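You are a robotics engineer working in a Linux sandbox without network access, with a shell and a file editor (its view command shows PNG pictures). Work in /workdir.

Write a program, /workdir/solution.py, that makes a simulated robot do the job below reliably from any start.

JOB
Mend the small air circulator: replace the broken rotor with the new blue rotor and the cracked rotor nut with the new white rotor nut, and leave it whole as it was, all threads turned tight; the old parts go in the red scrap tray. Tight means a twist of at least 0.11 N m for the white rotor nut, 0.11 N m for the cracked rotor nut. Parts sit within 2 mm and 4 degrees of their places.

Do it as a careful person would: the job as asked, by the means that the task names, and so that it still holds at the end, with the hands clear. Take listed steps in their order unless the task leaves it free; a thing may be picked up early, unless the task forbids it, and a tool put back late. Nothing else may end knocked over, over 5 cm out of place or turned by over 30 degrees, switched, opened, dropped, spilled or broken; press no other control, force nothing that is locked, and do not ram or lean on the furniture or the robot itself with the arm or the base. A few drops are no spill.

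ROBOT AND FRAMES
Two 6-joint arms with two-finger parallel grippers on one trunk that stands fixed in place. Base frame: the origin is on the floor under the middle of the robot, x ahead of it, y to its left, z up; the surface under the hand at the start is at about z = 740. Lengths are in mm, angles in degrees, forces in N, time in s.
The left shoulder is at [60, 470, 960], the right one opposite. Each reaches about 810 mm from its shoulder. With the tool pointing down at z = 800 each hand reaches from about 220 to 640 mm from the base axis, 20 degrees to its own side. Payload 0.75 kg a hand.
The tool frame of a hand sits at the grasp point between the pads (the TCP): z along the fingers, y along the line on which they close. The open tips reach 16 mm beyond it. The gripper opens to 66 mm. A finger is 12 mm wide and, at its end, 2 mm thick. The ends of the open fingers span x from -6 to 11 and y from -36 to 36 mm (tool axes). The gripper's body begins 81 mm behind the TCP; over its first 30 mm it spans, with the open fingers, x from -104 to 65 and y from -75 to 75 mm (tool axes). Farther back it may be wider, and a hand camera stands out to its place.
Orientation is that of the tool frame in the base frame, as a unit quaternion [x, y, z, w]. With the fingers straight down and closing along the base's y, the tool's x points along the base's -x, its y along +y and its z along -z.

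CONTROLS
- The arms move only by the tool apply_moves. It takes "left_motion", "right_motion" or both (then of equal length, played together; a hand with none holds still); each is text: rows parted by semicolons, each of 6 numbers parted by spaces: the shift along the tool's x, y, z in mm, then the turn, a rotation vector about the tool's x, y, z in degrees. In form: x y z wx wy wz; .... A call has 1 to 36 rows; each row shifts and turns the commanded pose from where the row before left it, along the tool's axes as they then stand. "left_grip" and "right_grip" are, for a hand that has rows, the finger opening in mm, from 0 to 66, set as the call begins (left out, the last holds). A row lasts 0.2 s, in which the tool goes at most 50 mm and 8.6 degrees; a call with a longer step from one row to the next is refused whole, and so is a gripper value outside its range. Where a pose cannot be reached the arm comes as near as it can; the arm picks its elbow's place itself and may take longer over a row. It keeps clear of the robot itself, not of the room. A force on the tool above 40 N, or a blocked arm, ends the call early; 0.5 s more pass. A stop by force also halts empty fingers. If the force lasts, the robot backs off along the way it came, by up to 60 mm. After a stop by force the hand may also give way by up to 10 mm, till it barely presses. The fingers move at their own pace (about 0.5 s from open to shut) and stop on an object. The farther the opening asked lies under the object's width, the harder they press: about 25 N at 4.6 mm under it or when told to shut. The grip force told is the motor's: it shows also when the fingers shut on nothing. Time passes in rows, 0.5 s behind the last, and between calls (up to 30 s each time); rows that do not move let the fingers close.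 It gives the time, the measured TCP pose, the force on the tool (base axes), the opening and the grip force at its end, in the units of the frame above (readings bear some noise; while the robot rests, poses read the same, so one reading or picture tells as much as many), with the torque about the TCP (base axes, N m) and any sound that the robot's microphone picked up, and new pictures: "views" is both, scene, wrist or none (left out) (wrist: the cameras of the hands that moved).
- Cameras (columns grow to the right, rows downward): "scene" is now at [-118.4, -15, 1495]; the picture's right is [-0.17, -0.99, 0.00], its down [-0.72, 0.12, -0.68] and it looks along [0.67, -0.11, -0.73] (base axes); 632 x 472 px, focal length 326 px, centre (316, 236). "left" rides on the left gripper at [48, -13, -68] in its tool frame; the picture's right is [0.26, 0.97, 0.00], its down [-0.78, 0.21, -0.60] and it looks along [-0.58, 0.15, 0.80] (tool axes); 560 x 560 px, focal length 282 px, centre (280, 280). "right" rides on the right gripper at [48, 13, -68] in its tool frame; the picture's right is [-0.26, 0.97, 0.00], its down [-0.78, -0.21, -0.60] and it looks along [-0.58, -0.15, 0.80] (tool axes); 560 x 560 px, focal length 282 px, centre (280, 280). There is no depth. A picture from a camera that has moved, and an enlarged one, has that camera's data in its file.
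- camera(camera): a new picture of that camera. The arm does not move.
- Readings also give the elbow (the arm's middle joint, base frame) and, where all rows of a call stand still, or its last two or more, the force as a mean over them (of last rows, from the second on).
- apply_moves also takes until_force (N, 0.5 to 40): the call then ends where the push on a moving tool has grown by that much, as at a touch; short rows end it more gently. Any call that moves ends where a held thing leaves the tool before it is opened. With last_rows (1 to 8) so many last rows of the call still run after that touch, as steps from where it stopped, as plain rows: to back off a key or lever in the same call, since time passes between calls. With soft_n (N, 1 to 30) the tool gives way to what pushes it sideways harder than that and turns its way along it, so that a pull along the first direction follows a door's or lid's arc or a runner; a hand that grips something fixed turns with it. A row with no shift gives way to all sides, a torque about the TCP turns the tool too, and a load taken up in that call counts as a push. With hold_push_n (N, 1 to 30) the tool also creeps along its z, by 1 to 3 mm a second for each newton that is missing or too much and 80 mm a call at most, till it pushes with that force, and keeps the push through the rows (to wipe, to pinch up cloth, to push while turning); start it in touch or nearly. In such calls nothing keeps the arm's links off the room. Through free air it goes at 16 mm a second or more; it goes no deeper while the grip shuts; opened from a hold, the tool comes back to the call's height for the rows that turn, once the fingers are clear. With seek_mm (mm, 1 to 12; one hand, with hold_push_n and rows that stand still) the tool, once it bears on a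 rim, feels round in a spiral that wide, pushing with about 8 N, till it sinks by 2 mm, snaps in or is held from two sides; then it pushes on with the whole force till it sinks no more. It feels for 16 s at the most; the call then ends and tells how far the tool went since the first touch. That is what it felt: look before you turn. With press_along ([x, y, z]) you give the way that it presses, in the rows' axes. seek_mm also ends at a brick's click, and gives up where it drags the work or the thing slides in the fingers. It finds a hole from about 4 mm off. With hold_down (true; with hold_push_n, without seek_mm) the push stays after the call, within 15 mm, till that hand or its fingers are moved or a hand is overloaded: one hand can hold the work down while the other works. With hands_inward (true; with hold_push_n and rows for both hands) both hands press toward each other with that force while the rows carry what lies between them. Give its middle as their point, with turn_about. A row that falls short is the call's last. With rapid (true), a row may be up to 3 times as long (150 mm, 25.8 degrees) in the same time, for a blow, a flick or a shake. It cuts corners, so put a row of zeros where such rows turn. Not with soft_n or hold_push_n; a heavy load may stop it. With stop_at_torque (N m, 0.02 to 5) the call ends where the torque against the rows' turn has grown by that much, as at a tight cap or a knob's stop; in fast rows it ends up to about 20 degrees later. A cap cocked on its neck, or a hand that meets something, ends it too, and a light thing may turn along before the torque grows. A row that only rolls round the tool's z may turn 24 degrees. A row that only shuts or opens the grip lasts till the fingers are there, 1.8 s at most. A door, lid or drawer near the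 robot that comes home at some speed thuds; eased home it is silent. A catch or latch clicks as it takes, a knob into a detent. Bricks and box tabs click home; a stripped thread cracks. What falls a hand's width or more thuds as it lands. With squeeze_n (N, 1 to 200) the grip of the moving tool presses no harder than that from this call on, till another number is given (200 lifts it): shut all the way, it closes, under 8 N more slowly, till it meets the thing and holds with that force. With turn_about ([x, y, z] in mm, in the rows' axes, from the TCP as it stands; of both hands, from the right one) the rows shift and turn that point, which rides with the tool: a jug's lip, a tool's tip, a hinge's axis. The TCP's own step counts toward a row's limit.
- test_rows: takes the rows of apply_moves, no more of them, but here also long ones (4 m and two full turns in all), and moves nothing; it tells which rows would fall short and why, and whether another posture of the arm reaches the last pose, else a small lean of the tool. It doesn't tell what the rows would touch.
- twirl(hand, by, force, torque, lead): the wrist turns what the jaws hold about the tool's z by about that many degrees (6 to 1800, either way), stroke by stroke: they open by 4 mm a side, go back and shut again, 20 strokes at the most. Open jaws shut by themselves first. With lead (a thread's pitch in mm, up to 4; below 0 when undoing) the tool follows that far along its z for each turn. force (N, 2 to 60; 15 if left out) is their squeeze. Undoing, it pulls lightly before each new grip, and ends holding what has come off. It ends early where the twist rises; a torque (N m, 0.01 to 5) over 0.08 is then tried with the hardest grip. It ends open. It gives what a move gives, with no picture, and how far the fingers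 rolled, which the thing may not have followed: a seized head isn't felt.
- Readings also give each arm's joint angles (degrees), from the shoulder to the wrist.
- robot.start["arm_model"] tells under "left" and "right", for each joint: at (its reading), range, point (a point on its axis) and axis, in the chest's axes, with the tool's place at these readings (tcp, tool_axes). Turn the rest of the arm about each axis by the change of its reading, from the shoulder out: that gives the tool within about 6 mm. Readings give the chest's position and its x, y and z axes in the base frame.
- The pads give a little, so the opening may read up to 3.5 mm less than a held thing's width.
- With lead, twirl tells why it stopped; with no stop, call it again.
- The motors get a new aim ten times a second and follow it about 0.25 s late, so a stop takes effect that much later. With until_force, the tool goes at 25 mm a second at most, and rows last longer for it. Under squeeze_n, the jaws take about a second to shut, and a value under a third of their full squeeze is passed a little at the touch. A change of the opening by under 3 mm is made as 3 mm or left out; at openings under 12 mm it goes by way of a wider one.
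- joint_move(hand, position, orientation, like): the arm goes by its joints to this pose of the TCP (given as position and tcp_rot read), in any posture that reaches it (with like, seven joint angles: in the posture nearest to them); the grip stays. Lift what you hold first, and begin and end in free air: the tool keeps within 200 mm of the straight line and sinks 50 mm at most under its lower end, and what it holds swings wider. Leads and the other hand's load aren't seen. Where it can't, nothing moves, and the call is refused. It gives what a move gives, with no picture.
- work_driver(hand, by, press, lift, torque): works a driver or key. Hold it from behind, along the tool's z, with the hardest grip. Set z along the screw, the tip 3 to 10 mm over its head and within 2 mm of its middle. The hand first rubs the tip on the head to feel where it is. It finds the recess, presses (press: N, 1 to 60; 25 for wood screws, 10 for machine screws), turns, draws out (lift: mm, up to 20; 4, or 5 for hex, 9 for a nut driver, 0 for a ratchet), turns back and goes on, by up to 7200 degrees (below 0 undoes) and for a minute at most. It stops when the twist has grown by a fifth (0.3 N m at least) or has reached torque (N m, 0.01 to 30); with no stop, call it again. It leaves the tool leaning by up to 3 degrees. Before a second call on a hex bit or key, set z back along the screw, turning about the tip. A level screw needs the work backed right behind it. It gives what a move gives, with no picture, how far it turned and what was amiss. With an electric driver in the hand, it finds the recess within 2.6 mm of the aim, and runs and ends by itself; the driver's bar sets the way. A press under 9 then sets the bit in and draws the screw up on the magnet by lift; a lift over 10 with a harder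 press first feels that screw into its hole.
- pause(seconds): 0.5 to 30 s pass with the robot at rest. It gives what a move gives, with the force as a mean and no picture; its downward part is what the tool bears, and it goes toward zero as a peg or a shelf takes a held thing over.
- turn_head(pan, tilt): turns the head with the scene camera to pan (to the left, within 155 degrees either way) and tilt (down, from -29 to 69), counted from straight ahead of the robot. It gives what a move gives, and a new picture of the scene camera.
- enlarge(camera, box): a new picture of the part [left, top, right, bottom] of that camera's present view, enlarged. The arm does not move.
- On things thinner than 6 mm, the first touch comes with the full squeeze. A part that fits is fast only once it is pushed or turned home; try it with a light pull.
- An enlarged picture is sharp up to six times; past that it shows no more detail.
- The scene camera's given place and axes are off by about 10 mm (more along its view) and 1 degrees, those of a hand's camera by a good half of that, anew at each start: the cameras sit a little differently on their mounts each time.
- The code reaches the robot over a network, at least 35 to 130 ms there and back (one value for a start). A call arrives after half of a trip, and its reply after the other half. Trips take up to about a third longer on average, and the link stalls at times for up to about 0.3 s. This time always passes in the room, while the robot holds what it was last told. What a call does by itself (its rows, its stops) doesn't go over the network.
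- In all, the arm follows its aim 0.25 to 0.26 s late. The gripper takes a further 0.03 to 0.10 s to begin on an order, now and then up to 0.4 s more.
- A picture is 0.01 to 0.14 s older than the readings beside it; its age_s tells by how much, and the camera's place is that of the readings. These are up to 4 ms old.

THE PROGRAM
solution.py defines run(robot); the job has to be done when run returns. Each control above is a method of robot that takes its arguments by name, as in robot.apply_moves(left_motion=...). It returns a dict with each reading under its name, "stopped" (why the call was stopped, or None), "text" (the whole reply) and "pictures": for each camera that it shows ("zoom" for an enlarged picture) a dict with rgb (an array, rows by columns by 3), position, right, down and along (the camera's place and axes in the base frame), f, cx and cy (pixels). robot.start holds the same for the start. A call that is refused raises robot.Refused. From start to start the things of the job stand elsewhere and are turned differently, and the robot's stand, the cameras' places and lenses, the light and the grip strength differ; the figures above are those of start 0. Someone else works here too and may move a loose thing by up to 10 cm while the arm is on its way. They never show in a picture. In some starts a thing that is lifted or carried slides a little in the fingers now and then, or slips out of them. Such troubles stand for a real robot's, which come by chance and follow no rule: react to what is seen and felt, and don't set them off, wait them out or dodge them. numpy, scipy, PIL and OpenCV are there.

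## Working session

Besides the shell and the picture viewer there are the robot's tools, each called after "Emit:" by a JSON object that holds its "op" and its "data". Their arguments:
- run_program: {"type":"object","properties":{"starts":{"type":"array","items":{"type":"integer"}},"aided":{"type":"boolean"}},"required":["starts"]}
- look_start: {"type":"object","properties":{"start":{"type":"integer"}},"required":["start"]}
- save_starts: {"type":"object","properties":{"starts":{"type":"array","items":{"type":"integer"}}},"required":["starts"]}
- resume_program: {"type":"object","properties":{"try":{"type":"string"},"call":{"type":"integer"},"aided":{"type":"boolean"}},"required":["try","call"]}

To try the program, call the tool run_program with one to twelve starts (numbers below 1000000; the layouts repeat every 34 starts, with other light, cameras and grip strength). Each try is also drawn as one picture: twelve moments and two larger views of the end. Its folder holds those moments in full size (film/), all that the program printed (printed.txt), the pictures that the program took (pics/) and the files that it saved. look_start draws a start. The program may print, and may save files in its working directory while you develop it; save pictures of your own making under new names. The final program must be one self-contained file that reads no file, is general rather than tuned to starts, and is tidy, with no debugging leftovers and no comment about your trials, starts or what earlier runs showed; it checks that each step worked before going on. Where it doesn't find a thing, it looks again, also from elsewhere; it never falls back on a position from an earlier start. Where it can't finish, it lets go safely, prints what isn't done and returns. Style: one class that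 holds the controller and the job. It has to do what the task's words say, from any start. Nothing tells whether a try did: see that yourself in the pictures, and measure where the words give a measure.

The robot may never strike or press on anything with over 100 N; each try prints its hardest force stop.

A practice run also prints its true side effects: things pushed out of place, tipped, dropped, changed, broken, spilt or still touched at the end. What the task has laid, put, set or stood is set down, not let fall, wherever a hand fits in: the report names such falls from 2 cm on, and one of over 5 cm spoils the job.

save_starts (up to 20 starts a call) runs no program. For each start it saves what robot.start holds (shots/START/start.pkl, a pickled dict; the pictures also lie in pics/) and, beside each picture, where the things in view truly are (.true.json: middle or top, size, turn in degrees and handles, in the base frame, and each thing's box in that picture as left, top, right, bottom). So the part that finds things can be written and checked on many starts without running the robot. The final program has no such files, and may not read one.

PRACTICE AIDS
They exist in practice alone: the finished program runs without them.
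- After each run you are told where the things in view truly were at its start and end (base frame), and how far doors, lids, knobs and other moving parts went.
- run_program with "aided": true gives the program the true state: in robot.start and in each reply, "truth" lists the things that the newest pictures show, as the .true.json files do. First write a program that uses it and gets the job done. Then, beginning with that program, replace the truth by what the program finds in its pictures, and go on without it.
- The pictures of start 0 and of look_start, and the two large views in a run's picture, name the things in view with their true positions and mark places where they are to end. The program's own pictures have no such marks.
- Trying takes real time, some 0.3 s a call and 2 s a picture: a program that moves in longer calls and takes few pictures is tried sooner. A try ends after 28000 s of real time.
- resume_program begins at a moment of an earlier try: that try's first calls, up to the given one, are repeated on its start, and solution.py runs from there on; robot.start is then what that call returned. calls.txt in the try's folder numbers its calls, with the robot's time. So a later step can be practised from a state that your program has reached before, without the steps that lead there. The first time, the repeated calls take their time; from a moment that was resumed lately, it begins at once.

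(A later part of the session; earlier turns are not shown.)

```bash
cd /workdir && wc -l src/*.py && cat src/head.py src/motion.py
```

```text
  234 src/head.py
  439 src/job.py
  283 src/motion.py
  237 src/parts.py
  304 src/vision.py
 1497 total
"""Mend the small air circulator: exchange its rotor and rotor nut, and close it again.

Places are given in the work frame: its origin is on the parts board under the fan's
shaft, its axes run along the board's edges. Each arm is calibrated against the fan
with its own camera, and every part is measured in the hand before it is fitted.
"""
from functools import partial
from types import SimpleNamespace

import cv2
import numpy as np
from numpy.linalg import inv, norm
from scipy.spatial.transform import Rotation

# The arms: the six joints in use, their friction and sag (degrees) and stiffness (N mm / degree).
JOINTS = [0, 1, 3, 4, 5, 6]
FRICTION = np.array([0.25, 0.55, 0.55, 0.1, 0.15, 0.25])
SAG = np.array([0, -0.92, -0.6, 0, 0, 0])
SAG_PER_REACH = np.array([0, -0.0027, -0.0005, 0, 0, 0])
STIFFNESS = np.array([750, 4600, 3950, 180, 650, 180])
# Calibration: the camera on the hand (6), the joint offsets (6) and the arm's mount (6).
FIT_SPREAD = np.array([6, 6, 6, 0.7, 0.7, 0.7, 1, 1, 1, 3, 3, 3, 18, 18, 8, 1, 1, 1])
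VIEW_NOISE = np.array([0.2, 0.2, 0.2, 0.06, 0.06, 0.06])
BOARD_HEIGHT = 749
HOVER = 35
UP = np.array([0.0, 0.0, 1.0])

# Colours, as weights on the white-balanced red, green and blue, and on the redness regardless of shade.
WHITE = np.array([1, 1, 1, 0]) / 3
DARK = -WHITE
ORANGE = np.array([1.0, 0, -1, 0])
BLUE = -ORANGE
TEAL = np.array([-1.0, 1, 0, 0])
YELLOW = np.array([0, 1.0, -1, 0])
RED = np.array([0, 0, 0, 1.0])
ANY = np.zeros(4)

# The hand, in the tool's frame: one finger's edges and hull (from its pad), and corners of the body.
FINGER_EDGES = np.array([[[8.35, 1.18, 15.88], [13.77, 11.19, -9.43]],
                         [[5.95, 0.35, 16.42], [-1.98, 0.12, 15.69]],
                         [[-1.5, 0.16, 15.85], [-15.85, 3.72, -27.81]]])
FINGER_HULL = np.array([[-3, -0.3, 17.5], [9.5, -0.3, 17.5], [10, 4, 17.5], [-24, 4, -50], [27, 6, -50],
                        [27, 55, -45], [-24, 55, -45]])
FINGER_CORNERS = np.array([[11, 3, 16], [-6, 3, 16], [14, 12, -10], [20, 25, -35], [-18, 25, -35]])
BODY_CORNERS = np.array([[x, y, -81] for x in (-30, -10, 10, 30) for y in (35, 55, 75)]
                        + [[x, y, -81] for x in (-65, -85, -106) for y in (8, 25)])
CAMERA_CORNERS = np.array([[x, y, z] for x in (-11, 11) for y in (-11, 11) for z in (0, -18)])

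# The work place. Bulk is given as upright cylinders: x, y, radius, top.
BOARD = np.array([[-183.8, -308.8], [143.8, 438.8]])
HOLDERS = np.array([[-130.0, -185, 0], [-130, -245, 0]])
TRAY = (129, 80)
GUARD_REST = np.array([-20.0, -420, -9])
LUGS = np.array([[0.0, -92, 0], [0, 92, 0]])
FAN_BULK = np.array([[0, 0, 83, 101], [0, -92, 12, 108], [0, 92, 12, 108], [-90, 0, 12, 85], [90, 0, 12, 85]])

THREAD_PITCH, THREAD_LENGTH, TIGHT = 1.0, 6.1, 0.11
STROKE = 135
EASY_REACH = 550

# Outlooks for calibrating: the place looked at, heading from the arm's bearing, lean, distance.
RIGHT_OUTLOOKS = [(60 * UP, 0, 20, 200), (60 * UP, 70, 20, 150), (60 * UP, -70, 20, 150),
                  (136 * UP, -70, 5, 55), (136 * UP, 70, 5, 55), (136 * UP, 0, 30, 55),
                  (HOLDERS[1], 0, 5, 55), (HOLDERS[1], 70, 0, 55), (HOLDERS[1], -70, 0, 55)]
LEFT_OUTLOOKS = [(np.array([-60, 100, 60.0]), 0, 20, 200), (60 * UP, 0, 35, 200), (np.array([-60, 100, 60.0]), 40, 15, 150),
                 (136 * UP, 0, 45, 60)]

# Turned parts, as (radius, height) over their foot, and the corners of one rotor blade.
PIN = [(1.56, 0), (2.82, 2.1), (2.82, 11), (7, 11), (7, 21.3), (8.5, 21.3), (8.5, 23), (5, 24.5)]
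NUT = [(12.6, 0), (12.6, 12.9), (10, 16.3), (4, 17.8)]
BLADE = np.array([[u, v, 9.1 + 0.33 * v] for u, v in
                  [(24, -10.1), (46.3, -18.6), (60, -10.75), (62.5, 7.7), (51, 22.3), (24, 12.2)]])


def frame(position=(0, 0, 0), rotation=np.eye(3)):
    pose = np.eye(4)
    pose[:3, :3] = rotation
    pose[:3, 3] = position
    return pose


def spin(degrees):
    return cv2.Rodrigues(np.radians(np.asarray(degrees, float)))[0]


def nudge(step):
    """The pose for a shift in mm and a rotation vector in degrees."""
    return frame(step[:3], spin(step[3:6]))


def step_of(pose):
    return np.r_[pose[:3, 3], Rotation.from_matrix(pose[:3, :3]).as_rotvec(degrees=True)]


def carry(pose, points):
    return np.asarray(points, float) @ pose[:3, :3].T + pose[:3, 3]


def bearing(vector):
    return np.degrees(np.arctan2(vector[1], vector[0]))


def along(heading):
    return np.array([np.cos(np.radians(heading)), np.sin(np.radians(heading)), 0])


def aim(position, heading, lean=0):
    """A tool pose with the fingers down, leaning and looking toward the heading."""
    return frame(position, spin([0, 0, heading]) @ spin([0, -lean, 0]) @ np.diag([-1.0, 1, -1]))


def shifted(pose, shift):
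    return frame(shift) @ pose


def upright(place, turn=0):
    return frame(place, spin(turn * UP))


def turn_of(pose):
    return bearing(pose[:3, 0])


def wrapped(angle):
    return (angle + 180) % 360 - 180


def mirrored(points):
    return np.vstack([points, points * [1, -1, 1]])


def slopes(function, x):
    """The value of a function and its numerical Jacobian."""
    value = function(x)
    return value, np.array([(function(x + 1e-3 * unit) - value) / 1e-3 for unit in np.eye(len(x))]).T


def contrast(inner, outer, colours):
    """By how much the inner samples have more of these colours; for ANY, by how much they differ at all."""
    change = inner - outer
    return np.where(colours.any(-1), (change * colours).sum(-1), norm(change * (1.7 * WHITE + 1.5 * RED), axis=-1))


# An outline has one row for each edge point: place, tangent, outward direction, colour inside.
def ring(centre, radius, colour, count=32):
    angles = np.arange(count) * 2 * np.pi / count
    out = np.c_[np.cos(angles), np.sin(angles), np.zeros(count)]
    return np.c_[centre + radius * out, np.cross(UP, out), out, np.tile(colour, (count, 1))]


def edge(start, end, out, colour, count):
    start, end = np.asarray(start, float), np.asarray(end, float)
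    places = start + np.outer((np.arange(count) + 0.5) / count, end - start)
    return np.c_[places, np.tile(np.r_[(end - start) / norm(end - start), out, colour], (count, 1))]


def rectangle(centre, halves, colour, count):
    rows = []
    for k in range(4):
        out = along(90 * k)
        middle, side = centre + out * halves[k % 2], np.cross(UP, out) * halves[1 - k % 2] * 0.82
        rows.append(edge(middle - side, middle + side, out, colour, count))
    return np.vstack(rows)


def placed(pose, outline):
    rotation = pose[:3, :3].T
    return np.c_[carry(pose, outline[:, :3]), outline[:, 3:6] @ rotation, outline[:, 6:9] @ rotation, outline[:, 9:]]


def far_side(outline, eye):
    return outline[((outline[:, :3] - eye) * outline[:, 6:9]).sum(1) > 0]


def silhouette(profile, colour, eye):
    """The outline of an upright turned part as seen from the eye."""
    profile = np.array(profile, float)
    rows = [ring(UP * height, radius, colour, int(16 + 2 * radius)) for radius, height in profile]
    for (r0, z0), (r1, z1) in zip(profile, profile[1:]):
        cosine = (r0 + (r1 - r0) * (eye[2] - z0) / max(z1 - z0, 1e-3)) / max(norm(eye[:2]), 1e-3)
        for side in (1, -1) if z1 - z0 > 2 and abs(cosine) < 0.98 else ():
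            out = along(bearing(eye) + side * np.degrees(np.arccos(cosine)))
            rows.append(edge(out * r0 + UP * z0, out * r1 + UP * z1, out, colour, int(z1 - z0)))
    rows = np.vstack(rows)
    heights = np.union1d(profile[:, 1], np.arange(profile[0, 1], profile[-1, 1], 0.5))
    rays = rows[:, :3] - eye
    crossings = eye[:2] + rays[:, None, :2] * ((heights - eye[2]) / rays[:, 2:])[..., None]
    return rows[(norm(crossings, axis=2) > np.interp(heights, profile[:, 1], profile[:, 0]) - 0.03).all(1)]


def rotor_outline(colour, eye):
    """Five blades, less what the hub hides of them, and the bore."""
    blade = np.vstack([edge(a, b, np.cross(b - a, UP) / norm(b - a), colour, int(norm(b - a) / 3.5))
                       for a, b in zip(BLADE, BLADE[1:])])
    rows = np.vstack([placed(upright(0, 72 * k), blade) for k in range(5)])
    rays = rows[:, :3] - eye
    rows = rows[norm(eye[:2] + rays[:, :2] * (28 - eye[2]) / rays[:, 2:], axis=1) > 19]
    return np.vstack([rows, ring(28 * UP, 3.05, DARK - 0.5 * colour, 24)])


def rim_outline(height, bore):
    """The outer edge of the fan's or the guard's rim, with the ends and holes of both lugs."""
    rim = ring(height * UP, 82, WHITE, 120)
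    rows = [rim[np.abs(rim[:, 0]) > 14]]
    for lug in LUGS:
        end = lug * 101 / 92 + height * UP
        rows += [ring(lug + height * UP, bore, DARK, 20), edge(end - [7, 0, 0], end + [7, 0, 0], lug / 92, WHITE, 5)]
    return np.vstack(rows)


def holder_outline(eye):
    return np.vstack([ring(12 * UP, 3.3, DARK, 24), rectangle(12 * UP, (11.06, 11.06), ORANGE + WHITE, 10)])


def tray_outline(eye):
    return rectangle(14 * UP, TRAY, RED, 20)


class Setback(Exception):
    """A step of the job did not work."""


class Mender:
    """The controller of both arms, and the job."""

    def __init__(self, robot):
        self.robot = robot
        self.now = robot.start
        self.origin = np.array([0.0, 0.0, BOARD_HEIGHT])
        self.arms = [self.make_arm("left", 1), self.make_arm("right", -1)]
        self.left, self.right = self.arms
        self.greys, self.sound, self.head_error, self.twists = {}, "", np.eye(4), []
        self.make_parts()

    # ------------------------------------------------------------------ kinematics

    def make_arm(self, name, side):
        model = self.now["arm_model"][name]
        axes, points = np.array(model["axis"])[JOINTS], np.array(model["point"])[JOINTS]
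        shoulder = np.r_[points[0, :2], points[1, 2]]
        tool_axes = Rotation.from_matrix(np.transpose(model["tool_axes"])).as_matrix()
        lens = Rotation.from_euler("ZYX", [90 - side * 14.87, 0, -36.62], degrees=True).as_matrix()
        arm = SimpleNamespace(
            name=name, side=side, at=np.array(model["at"])[JOINTS], limits=np.array(model["range"])[JOINTS],
            axes=axes / norm(axes, axis=1)[:, None], points=points - shoulder,
            shoulder=shoulder + np.round(self.now["chest position"]),
            tool=frame(model["tcp"] - shoulder, tool_axes), lens=frame([47.7, -side * 13.5, -68.4], lens),
            fit=np.zeros(18), doubt=np.diag(FIT_SPREAD ** 2), views=[], sag=SAG.copy(), friction=FRICTION.copy(),
            wound=0, held=None, in_step=False)
        self.read_arm(arm)
        arm.command = self.aim_for(arm, arm.q)
        return arm

    @staticmethod
    def forward(arm, q, jacobian=False):
        """The tool's pose from the shoulder; on request also its change for each degree of a joint."""
        pose, axes, points = np.eye(4), [], []
        for axis, point, turn in zip(arm.axes, arm.points, q - arm.at):
            axes.append(pose[:3, :3] @ axis)
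            points.append(carry(pose, point))
            rotation = spin(axis * turn)
            pose = pose @ frame(point - rotation @ point, rotation)
        pose = pose @ arm.tool
        if jacobian:
            return pose, np.vstack([np.radians(np.cross(axes, pose[:3, 3] - points)).T, np.transpose(axes)])
        return pose

    def inverse(self, arm, goal, q):
        for _ in range(40):
            pose, jacobian = self.forward(arm, q, True)
            error = np.r_[goal[:3, 3] - pose[:3, 3], step_of(goal @ inv(pose))[3:]]
            change = np.linalg.solve(jacobian, error)
            largest = np.abs(change).max()
            q = q + change * min(1, 15 / (largest + 1e-9))
            q[2] = max(q[2], 12)
            if largest < 0.01:
                return q
        return None

    def read_arm(self, arm):
        """Take the joints from the last reply; the tool's position refines their rounded readings."""
        angles = np.array(self.now[arm.name + "_joint angles"])[JOINTS]
        pose, jacobian = self.forward(arm, angles, True)
        miss = self.now[arm.name + "_position"] - arm.shoulder - pose[:3, 3]
        arm.q = angles + jacobian[:3].T @ np.linalg.solve(jacobian[:3] @ jacobian[:3].T + 3 * np.eye(3), miss)
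        arm.gap = self.now[arm.name + "_finger_gap"]

    def mount(self, arm, fit=None):
        return frame(arm.shoulder - self.origin) @ nudge((arm.fit if fit is None else fit)[12:])

    def tool(self, arm, q=None, fit=None):
        """Where the tool truly is, in the work frame."""
        q, fit = arm.q if q is None else q, arm.fit if fit is None else fit
        return self.mount(arm, fit) @ self.forward(arm, q + fit[6:12])

    @staticmethod
    def lens(arm, fit):
        return shifted(arm.lens, fit[:3]) @ frame(rotation=spin(fit[3:6]))

    def azimuth(self, arm, place):
        return bearing(place - self.mount(arm)[:3, 3])

    def joints_for(self, arm, pose, spare=0):
        """The joint angles that put the tool at this pose, or None where the arm can't reach so far beyond it."""
        goal = inv(self.mount(arm)) @ pose
        wrist = carry(goal, [0, 0, -200])
        if not 190 + spare < norm(wrist) < 596 - spare:
            return None
        q = np.array([bearing(wrist) * arm.axes[0, 2], 15, 80, 0, 70, 0])
        q[5] = bearing(self.forward(arm, q)[:3, :3].T @ goal[:3, 0]) * np.sign(arm.axes[5] @ arm.tool[:3, 2])
        q = self.inverse(arm, goal, q)
        if q is None:
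            return None
        q = q - arm.fit[6:12]
        return q if (q > arm.limits[:, 0] + 4).all() and (q < arm.limits[:, 1] - 4).all() else None

    # ------------------------------------------------------------------ moving

    def call(self, control, **arguments):
        try:
            reply = getattr(self.robot, control)(**arguments)
        except self.robot.Refused as refusal:
            raise Setback("the robot refused a call (%s)" % refusal)
        self.sound = reply.get("heard") or self.sound
        if "left_position" in reply:
            self.now = reply
            for arm in self.arms:
                self.read_arm(arm)
        return reply

    def aim_for(self, arm, q):
        """The command under which the soft joints would rest at these angles, friction aside."""
        return q + arm.sag + SAG_PER_REACH * (norm(self.forward(arm, q)[:2, 3]) - 450)

    def at_ease(self, arm):
        """The command that neither presses nor moves a joint; the present one where that is near enough."""
        present, neutral = arm.command - arm.wound, self.aim_for(arm, arm.q)
        return np.where(np.abs(present - neutral) < [0.08, 0.15, 0.25, 0.4, 0.15, 0.4], present, neutral)

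    def play(self, arm, commands, grip=None, **options):
        """Command these joint angles, one a row. Tells whether all rows ran."""
        if grip is not None:
            options[arm.name + "_grip"] = float(grip)
        for first in range(0, len(commands), 36):
            batch = commands[first:first + 36]
            poses = [self.forward(arm, q) for q in [arm.command, *batch]]
            rows = [" ".join("%.3f" % v for v in step_of(inv(a) @ b)) for a, b in zip(poses, poses[1:])]
            stopped = self.call("apply_moves", **{arm.name + "_motion": ";".join(rows)}, **options)["stopped"]
            arm.command = batch[-1]
            if stopped:
                arm.command, arm.wound, arm.in_step = arm.q, 0, False
            if arm.held and (arm.gap < arm.held.width - 4 or "left the tool" in (stopped or "")):
                self.lose(arm)
            if stopped:
                return False
        return True

    def regain_command(self, arm):
        """Rows only add up, and a stop loses their count; in free air, command an absolute pose again."""
        if not arm.in_step or not arm.held:
            pose = shifted(self.forward(arm, arm.command), arm.shoulder)
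            self.call("joint_move", hand=arm.name, position=pose[:3, 3].tolist(),
                      orientation=Rotation.from_matrix(pose[:3, :3]).as_quat().tolist(),
                      like=list(self.now[arm.name + "_joint angles"]))
            arm.in_step = True

    def move(self, arm, pose, pace=22, free=True, **options):
        """Go straight to the pose, leading each joint by its sag and friction. Pace is in mm a row."""
        goal = self.joints_for(arm, pose)
        if goal is None:
            raise Setback("the %s arm can't reach a place it needs" % arm.name)
        start, end = self.forward(arm, arm.q)[:3, 3], self.forward(arm, goal)[:3, 3]
        length, turn = norm(end - start), np.abs(goal - arm.q).max()
        count = int(max(2, np.sqrt(length * 12 / pace), length / pace, turn / 4) + 0.99)
        path = [arm.q]
        for share in (1 - np.cos(np.pi * np.arange(1, count + 1) / count)) / 2:
            blend = arm.q + share * (goal - arm.q)
            q = self.inverse(arm, frame(start + share * (end - start), self.forward(arm, blend)[:3, :3]), blend)
            path.append(blend if q is None else q)
        return self.follow(arm, path, free, **options)

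    def follow(self, arm, path, free=False, wound=0, **options):
        """Run through these joint angles. In free air, learn the arm's sag from where it ends."""
        lead = np.clip(arm.command - arm.wound - self.aim_for(arm, arm.q), -arm.friction, arm.friction)
        commands, arm.wound = [], wound
        for before, q in zip(path, path[1:]):
            lead = np.clip(lead + 8 * (q - before), -arm.friction, arm.friction)
            commands.append(self.aim_for(arm, q) + lead + wound)
        if not self.play(arm, self.spaced(arm, commands, 3 if options.get("rapid") else 1), **options):
            return False
        if free and arm.in_step:
            sure = np.abs(lead) >= arm.friction
            arm.sag = arm.sag + 0.6 * sure * np.clip(path[-1] - arm.q, -0.8, 0.8) * [0, 1, 1, 0, 0, 0]
        return True

    def spaced(self, arm, commands, haste=1):
        """Put in further rows wherever a step would be too long for one."""
        rows, last = [], arm.command
        for q in commands:
            step = step_of(inv(self.forward(arm, last)) @ self.forward(arm, q))
            rows.extend(np.linspace(last, q, int(max(norm(step[:3]) / 42, norm(step[3:]) / 7.5) / haste) + 2)[1:])
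            last = q
        return rows

    def travel(self, arm, pose, **options):
        """Rise to a safe height, cross over, and come down to the pose."""
        here = self.tool(arm)
        height = (140 if self.guard.state == "fitted" else 118) + 22 + (arm.held.grip + 16 if arm.held else 16)
        if norm((pose - here)[:2, 3]) < 25 and abs(wrapped(turn_of(pose) - turn_of(here))) < 20:
            height = min(height, max(here[2, 3], pose[2, 3]))
        if here[2, 3] < height - 8:
            self.move(arm, self.raised(arm, here, height), free=False)
        self.regain_command(arm)
        stops = [self.raised(arm, pose, height), pose] if pose[2, 3] < height - 8 else [pose]
        if not all(self.move(arm, stop, **options) for stop in stops):
            raise Setback("the %s arm was stopped on its way" % arm.name)

    def rise(self, arm, distance, **options):
        here = self.tool(arm)
        self.move(arm, self.raised(arm, here, here[2, 3] + distance), free=False, **options)

    def raised(self, arm, pose, height):
        """The pose brought to this height, leaning outward as far as the reach needs."""
        place = np.r_[pose[:2, 3], height]
        hinge = along(self.azimuth(arm, place) - 90)
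        for lean in range(0, 41, 2):
            high = frame(place, spin(hinge * lean) @ pose[:3, :3])
            if self.joints_for(arm, high, 4) is not None:
                break
        return high

    def levers(self, arm, point):
        """How far a point on the tool goes for a degree of each joint."""
        pose, jacobian = self.forward(arm, arm.q + arm.fit[6:12], True)
        swing = np.radians(np.cross(jacobian[3:].T, pose[:3, :3] @ point)).T
        return self.mount(arm)[:3, :3] @ (jacobian[:3] + swing)

    def winding(self, arm, point, push):
        """How far each joint's command must lead for the point to push down with this force."""
        return -push * np.degrees(self.levers(arm, point)[2]) / STIFFNESS

    def creep(self, arm, point, goal, push=0):
        """One fine step of a point on the tool, by waist, shoulder and wrist alone.

        The other joints stay stuck in their friction, so they add no error. Gives the change asked of each joint.
        """
        change = np.zeros(6)
        used = [0, 1, 4]
        change[used] = np.linalg.solve(self.levers(arm, point)[:, used], goal - carry(self.tool(arm), point))
        change *= np.abs(change) > [0.025, 0.06, 1, 1, 0.08, 1]
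        command = np.where(change, self.aim_for(arm, arm.q + change) + np.sign(change) * arm.friction, self.at_ease(arm))
        arm.wound = self.winding(arm, point, push)
        self.play(arm, self.spaced(arm, [command + arm.wound]))
        return change

    def slant(self, arm, point):
        """The way that a point on the tool goes as the shoulder alone lifts it by a millimetre."""
        lever = self.levers(arm, point)[:, 1]
        return lever / lever[2]

    def settle(self, arm, point, goal, slack=0.6, tries=10):
        """Bring a point on the tool to the goal in free air, learning what it takes to move each joint either way.

        A small miss in height is left, if the shoulder alone would lead from there to the goal. Gives the miss.
        """
        for attempt in range(tries + 1):
            miss = carry(self.tool(arm), point) - goal
            left = self.slant(arm, point) * miss[2] * (abs(miss[2]) < 1.4)
            if norm(miss - left) < slack or attempt == tries:
                return miss
            before = arm.q
            asked = self.creep(arm, point, goal + left)
            way, drift = np.sign(asked), (arm.q - before)[2]
            short = way * (before + asked - arm.q)
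            short = np.clip(np.where(short > 0.8 * np.abs(asked), np.maximum(short, 0.1), short), -0.5, 0.5)
            arm.sag = arm.sag + 0.35 * short * way
            arm.sag[2] -= (drift + 0.3 * FRICTION[2] * np.sign(drift)) * (abs(drift) > 0.08)
            arm.friction = np.clip(arm.friction + 0.35 * short * [1, 0, 0, 0, 1, 0], FRICTION / 2, FRICTION + 0.3)

    def lower(self, arm, point, level, force, way=UP):
        """Lower a point on the tool to this level in short steps, unless it bears with this force first.

        Gives the height that it has then.
        """
        push, idle, place = 0, 1.5, carry(self.tool(arm), point)
        for _ in range(24):
            step = min(place[2] - level, 2)
            if step < 0.6 or push > force + 4:
                break
            self.creep(arm, point, place - step * way, push)
            before, place = place, carry(self.tool(arm), point)
            short, borne = step - (before - place)[2], self.now[arm.name + "_wrist_force"][2]
            if short < 0.3 * step:
                idle = min(idle, borne)
            elif short > 0.6 * step and borne > idle + force:
                break
            push += 0.7 * short * max(1, force / 6 * (short > 0))
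        return place[2]

    def rock(self, arm, angle):
        """Roll the hand to and fro while it bears on."""
        shares = np.sin(np.linspace(0, 2 * np.pi, 13))
        self.play(arm, [arm.command + np.eye(6)[5] * angle * share for share in shares[1:]])

    def set_grip(self, arm, opening, **options):
        self.play(arm, [arm.command], grip=opening, **options)

    def relax(self, arm):
        """Stop pressing: command the pose that the arm has."""
        command, arm.wound = self.at_ease(arm), 0
        self.play(arm, self.spaced(arm, [command]))

    def park(self, arm):
        pose = aim(arm.shoulder - self.origin + [260, 0, 30], 0)
        if norm((self.tool(arm) - pose)[:3, 3]) > 40:
            self.travel(arm, pose)
```

```bash
cd /workdir && cat src/vision.py
```

```text
    # ------------------------------------------------------------------ seeing

    def picture(self, camera, box=None):
        """A new white-balanced picture, in which the board's grey is about one."""
        if box is None:
            shot = self.call("camera", camera=camera)["pictures"][camera]
        else:
            shot = self.call("enlarge", camera=camera, box=[int(v) for v in box])["pictures"]["zoom"]
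        return self.develop(camera, shot)

    def develop(self, camera, shot):
        image = cv2.GaussianBlur(shot["rgb"].astype(np.float32), (0, 0), 0.7)
        if camera not in self.greys:
            pixels = image[::4, ::4].reshape(-1, 3)
            level = pixels.mean(1)
            pixels = pixels[(level > 60) & (level < 215)]
            tint = np.ptp(pixels, axis=1) / pixels.mean(1)
            self.greys[camera] = np.median(pixels[tint <= np.percentile(tint, 30)], axis=0)
        axes = Rotation.from_matrix(np.transpose([shot["right"], shot["down"], shot["along"]])).as_matrix()
        return SimpleNamespace(image=image / self.greys[camera], focal=shot["f"], camera=camera,
                               centre=np.array([shot["cx"], shot["cy"]]), size=np.array(image.shape[1::-1]),
                               pose=frame(shot["position"] - self.origin, axes),
                               hidden=np.zeros(image.shape[:2], np.uint8))

    def hide(self, view, points):
        """Leave out of the view all that lies behind the hull of these points, given in the camera's frame."""
        points = np.c_[points[:, :2], np.maximum(points[:, 2], 5)]
        cv2.fillConvexPoly(view.hidden, cv2.convexHull(self.project(view, points).astype(np.int32)), 1)

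    def look(self, arm, place=None):
        """A picture from the hand's camera, with its calibrated pose; round a given place, enlarged twice."""
        box = None
        if place is not None:
            ray = carry(inv(self.tool(arm) @ self.lens(arm, arm.fit)), place)
            middle = np.clip(ray[:2] / max(ray[2], 1) * 282 + 280, 140, 420).round()
            box = np.r_[middle - 140, middle + 140]
        return self.place_view(arm, self.picture(arm.name, box))

    def overview(self):
        """A picture of the whole work place from the head's camera, with its calibrated pose."""
        view = self.picture("scene", [96, 71, 536, 401])
        view.pose = view.pose @ self.head_error
        self.take_grey(view)
        return view

    def place_view(self, arm, view):
        lens = self.lens(arm, arm.fit)
        view.pose, view.q, view.hidden = self.tool(arm) @ lens, arm.q, 0 * view.hidden
        for side in (1, -1):
            self.hide(view, carry(inv(lens), (FINGER_HULL + [0, arm.gap / 2, 0]) * [1, side, 1]))
        return view

    @staticmethod
    def project(view, points):
        """Pixels for points given in the camera's frame."""
        return points[..., :2] / np.maximum(points[..., 2:], 1) * view.focal + view.centre

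    @staticmethod
    def sample(image, pixels):
        pixels = np.clip(pixels - 0.5, -9, 9999).astype(np.float32)
        colours = cv2.remap(image, pixels, None, cv2.INTER_LINEAR, borderMode=cv2.BORDER_REPLICATE)
        return np.dstack([colours, np.log((colours[..., 0] + 0.08) / (colours[..., 1] + 0.08))])

    def shown(self, view, pixels):
        """Which pixels lie in the picture and clear of the fingers."""
        inside = ((pixels > 3) & (pixels < view.size - 3)).all(-1)
        index = np.clip(pixels, 0, view.size - 1).astype(int)
        return inside & (view.hidden[index[..., 1], index[..., 0]] == 0)

    def take_grey(self, view):
        """Renew the white balance from the bare board, wherever the view shows enough of it."""
        x, y = np.meshgrid(np.arange(-165, 130, 8.0), np.arange(-290, 260, 8.0))
        pixels = self.project(view, carry(inv(view.pose), np.dstack([x, y, 0 * x])))
        colours = self.sample(view.image, pixels)[self.shown(view, pixels) & (np.hypot(x, y) > 130), :3]
        tints = np.log(colours + 0.02) - np.log(colours + 0.02).mean(1, keepdims=True)
        colours = colours[(np.abs(tints).max(1) < 0.2) & (colours.mean(1) > 0.5) & (colours.mean(1) < 1.5)]
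        if len(colours) > 150:
            grey = np.median(colours, axis=0)
            self.greys[view.camera] = self.greys[view.camera] * grey
            view.image = view.image / grey

    def blob_map(self, view, colour, centre, radius, span, cell=2.0):
        """How well a level disc of this colour and size stands out, on a grid around the centre."""
        margin = int(3 * radius / cell)
        steps = np.arange(-int(span / cell) - margin, int(span / cell) + margin + 1) * cell
        x, y = np.meshgrid(steps, steps)
        places = np.dstack([x, y, 0 * x]) + centre
        pixels = self.project(view, carry(inv(view.pose), places))
        layer = self.sample(view.image, pixels) @ colour
        score = (cv2.GaussianBlur(layer, (0, 0), 0.55 * radius / cell)
                 - cv2.GaussianBlur(layer, (0, 0), 1.4 * radius / cell)) * self.shown(view, pixels)
        return score[margin:-margin, margin:-margin], places[margin:-margin, margin:-margin]

    def scan(self, view, thing, pose, span, turns):
        """Try a thing's outline at shifts and turns round a pose. Gives the best score and its pose."""
        steps = np.arange(-(span // thing.pitch), span // thing.pitch + 1) * thing.pitch
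        shifts = np.array([[x, y, 0] for x in steps for y in steps])
        best = (-1, pose)
        for turn in turns:
            turned = pose @ upright(0, turn)
            outline = placed(turned, thing.outline(carry(inv(turned), view.pose[:3, 3])))
            outline = outline[::len(outline) // 100 + 1]
            inner, outer = (self.project(view, carry(inv(view.pose), shifts[:, None] + outline[:, :3] + side))
                            for side in (-thing.pitch * outline[:, 6:9], thing.pitch * outline[:, 6:9]))
            drops = contrast(self.sample(view.image, inner), self.sample(view.image, outer), outline[:, 9:])
            scores = (np.clip(drops / 0.25, -0.3, 1) * self.shown(view, inner) * self.shown(view, outer)).mean(1)
            scores -= abs(turn) * 2e-4
            if scores.max() > best[0]:
                best = (scores.max(), shifted(turned, shifts[scores.argmax()]))
        return best

    def find_edges(self, view, relative, outline, reach):
        """Search across each point of the outline for the place where its colour ends."""
        points = carry(relative, outline[:, :3])
        pixels = self.project(view, points)
        tangents, outs = (self.project(view, points + 0.01 * outline[:, k:k + 3] @ relative[:3, :3].T) - pixels
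                          for k in (3, 6))
        normals = np.c_[-tangents[:, 1], tangents[:, 0]] / (norm(tangents, axis=1)[:, None] + 1e-12)
        normals *= np.sign((outs * normals).sum(1))[:, None]
        offsets = np.arange(-reach - 3, reach + 3.01, 0.5)
        colours = self.sample(view.image, pixels[:, None] + normals[:, None] * offsets[:, None])
        drops = contrast(colours[:, 3:-9], colours[:, 9:-3], outline[:, None, 9:])
        falls = contrast(colours[:, :-2], colours[:, 2:], outline[:, None, 9:])
        best = (drops * (1 - 0.3 * (offsets[6:-6] / reach) ** 2)).argmax(1)
        window = best[:, None] + np.arange(2, 11)
        weights = np.maximum(np.take_along_axis(falls, window - 1, 1), 0) ** 2 + 1e-12
        found = pixels + normals * ((weights * offsets[window]).sum(1) / weights.sum(1))[:, None]
        visible = self.shown(view, pixels) & (points[:, 2] > 15)
        return found, normals, visible, visible & (drops.max(1) > 0.07) & self.shown(view, found)

    def match(self, view, relative, shape, spread, reach, start=None, grain=1):
        """Fit a shape's pose in the camera's frame to the edges in the view.

        The spread (deviations or a covariance, in the shape's frame) tells how sure the given pose is;
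        reach and grain, in pixels, how far off its edges may lie at first and in the end.
        """
        prior = inv(spread if np.ndim(spread) == 2 else np.diag(np.square(spread)))
        step = np.zeros(6) if start is None else start
        reaches = [max(grain + 1, reach * 0.65 ** k) for k in range(int(np.log(max(reach / 2, 1)) / 0.43) + 3)]
        for reach in reaches:
            outline = shape(inv(relative @ nudge(step))[:3, 3])
            found, normals, visible, good = self.find_edges(view, relative @ nudge(step), outline, reach)

            def misses(x):
                pixels = self.project(view, carry(relative @ nudge(x), outline[good, :3]))
                return ((pixels - found[good]) * normals[good]).sum(1)

            scale = max(grain / 2, reach / 5)
            for _ in range(4):
                miss, jacobian = slopes(misses, step)
                weights = 1 / (scale ** 2 + miss ** 2) / 3
                information = jacobian.T @ (jacobian * weights[:, None])
                step = step - np.linalg.solve(information + prior, jacobian.T @ (weights * miss) + prior @ step)
        pose = relative @ nudge(step)
        miss, jacobian = slopes(lambda x: misses(step_of(nudge(step) @ nudge(x))), np.zeros(6))
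        weights = 1 / (scale ** 2 + miss ** 2) / 3
        hits = int((np.abs(miss) < grain).sum())
        return SimpleNamespace(pose=pose, hits=hits, share=hits / max(visible.sum(), 1), odds=step @ prior @ step,
                               information=jacobian.T @ (jacobian * weights[:, None]),
                               gradient=jacobian.T @ (weights * miss))

    # ------------------------------------------------------------------ calibrating

    def seen_from(self, arm, q, fit):
        """The work frame in the camera's frame; without joint angles, the tool's frame in it."""
        lens = self.lens(arm, fit)
        return inv(lens if q is None else self.tool(arm, q, fit) @ lens)

    def expected(self, arm, q):
        """What seen_from gives with the present calibration, and the covariance of that."""
        relative = self.seen_from(arm, q, arm.fit)
        jacobian = slopes(lambda fit: step_of(inv(relative) @ self.seen_from(arm, q, fit)), arm.fit)[1]
        return relative, jacobian @ arm.doubt @ jacobian.T + self.view_noise(relative, q)

    @staticmethod
    def view_noise(relative, q):
        """The scatter that no calibration explains, as a covariance in the seen frame."""
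        if q is None:
            return np.diag(np.square([0.4, 0.4, 0.4, 0.4, 0.4, 0.4]))
        ahead = relative.copy()
        ahead[2, 3] -= 80
        jacobian = slopes(lambda x: step_of(inv(ahead) @ nudge(x) @ ahead), np.zeros(6))[1]
        return jacobian @ np.diag(VIEW_NOISE ** 2) @ jacobian.T

    def learn(self, arm, q, result):
        """Add a matched view to the arm's calibration, and fit the calibration to all views."""
        damping = inv(np.eye(6) + result.information @ self.view_noise(result.pose, q))
        arm.views.append((q, inv(result.pose), damping @ result.information, damping @ result.gradient))
        for _ in range(2):
            information, gradient = np.diag(FIT_SPREAD ** -2), arm.fit / FIT_SPREAD ** 2
            for q, back, weight, pull in arm.views:
                miss, jacobian = slopes(lambda fit: step_of(back @ self.seen_from(arm, q, fit)), arm.fit)
                information = information + jacobian.T @ weight @ jacobian
                gradient = gradient + jacobian.T @ (weight @ miss + pull)
            arm.doubt = inv(information)
            arm.fit = arm.fit - arm.doubt @ gradient

    def sight_fingers(self, arm, view):
        """Find the camera's place on the hand from the outline of the open fingers."""
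        outline = np.vstack([
            edge(*(ends + [0, arm.gap / 2, 0]) * [1, side, 1], np.multiply(out, [1, side, 1]), DARK, count)
            for ends, out, count in zip(FINGER_EDGES, ([1, 1, 0], [0, -1, 1], [-1, -1, 0]), (20, 6, 30))
            for side in (1, -1)])
        shade = SimpleNamespace(**vars(view))
        shade.image, shade.hidden = np.minimum(view.image, 0.75), 0 * view.hidden
        relative, spread = self.expected(arm, None)
        result = max((self.match(shade, relative, lambda eye: outline, spread, reach) for reach in (60, 35, 15)),
                     key=lambda result: result.hits)
        if result.share > 0.75:
            self.learn(arm, None, result)
        self.place_view(arm, view)

    def sight_scene(self, arm, view):
        """Match the closed fan and the board in a view from the hand, and learn from it. Tells whether it fitted."""
        relative, spread = self.expected(arm, view.q)
        marks = self.scene_outline(view.pose[:3, 3])[::5, :3]
        marks = marks[self.shown(view, self.project(view, carry(relative, marks)))]
        if len(marks) < 6:
            return False
        jacobian = slopes(lambda x: self.project(view, carry(relative @ nudge(x), marks)).ravel(), np.zeros(6))[1]
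        blur = np.sqrt(np.percentile(((jacobian @ spread) * jacobian).sum(1), 80))
        start = self.first_guess(view, relative, spread) if blur > 3 and len(arm.views) < 3 else None
        result = self.match(view, relative, self.scene_outline, 2 * spread, np.clip(3 * blur, 5, 12), start)
        if result.hits < 40 or result.share < 0.5 or result.odds > 25:
            return False
        self.learn(arm, view.q, result)
        return True

    @staticmethod
    def scene_outline(eye):
        """The edges of the board, the empty pin holders and the closed fan."""
        (x0, y0), (x1, y1) = BOARD
        rim = ring(104.2 * UP, 82, WHITE, 120)
        return np.vstack([
            edge([x1, y0, 0], [x1, y1, 0], [1, 0, 0], DARK, 75), edge([x0, y0, 0], [x1, y0, 0], [0, -1, 0], DARK, 33),
            edge([x0, y1, 0], [x1, y1, 0], [0, 1, 0], DARK, 33), rim[np.abs(rim[:, 0]) > 14],
            far_side(ring(134.2 * UP, 20.9, TEAL, 48), eye),
            *[placed(frame(holder), holder_outline(eye)) for holder in HOLDERS],
            *[far_side(ring(lug + 115.9 * UP, 8.5, ORANGE, 32), eye) for lug in LUGS]])

    def first_guess(self, view, relative, spread):
        """A first step toward the fan's pose in the view, from the coloured hub and pins."""
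        marks, pixels = [], []
        for colour, centre, radius in self.coloured_marks():
            score, places = self.blob_map(view, colour, centre, radius, 55, 1.5)
            best = np.unravel_index(score.argmax(), score.shape)
            if score[best] > 0.12:
                marks.append(centre)
                pixels.append(self.project(view, carry(relative, places[best])))
        step = np.zeros(6)
        for scale in (40, 20, 10, 5, 3, 3) if marks else ():
            miss, jacobian = slopes(
                lambda x: (self.project(view, carry(relative @ nudge(x), marks)) - pixels).ravel(), step)
            weights = np.repeat(1 / (1 + (norm(miss.reshape(-1, 2), axis=1) / scale) ** 2), 2) / 9
            step = step - np.linalg.solve(jacobian.T @ (jacobian * weights[:, None]) + inv(spread),
                                          jacobian.T @ (weights * miss) + inv(spread) @ step)
        return step

    @staticmethod
    def coloured_marks():
        return [(TEAL, 133 * UP, 21)] + [(ORANGE, lug + 114 * UP, 9) for lug in LUGS]

    def find_fan(self):
        """Find the fan with the head's camera and put the work frame there."""
        self.call("turn_head", pan=-8, tilt=50)
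        view = self.picture("scene", [96, 71, 536, 401])
        middle = np.array([480.0, -130, 0])
        maps = [self.blob_map(view, colour, centre + middle, radius, 280, 3)
                for colour, centre, radius in self.coloured_marks()]
        score = np.prod([np.clip(score, 0, 0.4) for score, _ in maps], axis=0)
        best = np.unravel_index(score.argmax(), score.shape)
        if score[best] < 0.08 ** 3:
            raise Setback("the fan isn't seen")
        shift = maps[0][1][best] * [1, 1, 0]
        self.origin, view.pose = self.origin + shift, shifted(view.pose, -shift)
        result = self.match(view, inv(view.pose), self.scene_outline, [6, 6, 12, 1.2, 1.2, 1.2], 10)
        if result.share < 0.4:
            raise Setback("the fan's board isn't seen")
        self.head_error = inv(result.pose @ view.pose)

    def calibrate(self, arm, outlooks):
        """Look at the scene from these outlooks: place, heading from the arm's bearing, lean, distance."""
        fitted = 0
        for place, turn, lean, distance in outlooks:
            self.travel(arm, self.outlook(arm, place, turn, lean, distance), grip=66)
            view = self.look(arm, place if distance < 80 else None)
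            if distance >= 80:
                self.take_grey(view)
            if not arm.views:
                self.sight_fingers(arm, view)
            fitted += self.sight_scene(arm, view)
        if fitted < 0.6 * len(outlooks):
            arm.fit, arm.doubt, arm.views = np.zeros(18), np.diag(FIT_SPREAD ** 2), []
            raise Setback("the %s hand's camera doesn't see the fan as expected" % arm.name)

    def outlook(self, arm, place, turn, lean, distance):
        """A pose that points at the place from a distance, drawn back and leaning as far as the reach needs."""
        azimuth = self.azimuth(arm, place)
        for extra in range(60):
            pose = aim(place - 3 * extra * along(azimuth), azimuth + turn, lean + extra / 2) @ frame(-distance * UP)
            if self.joints_for(arm, pose) is not None:
                break
        return pose
```

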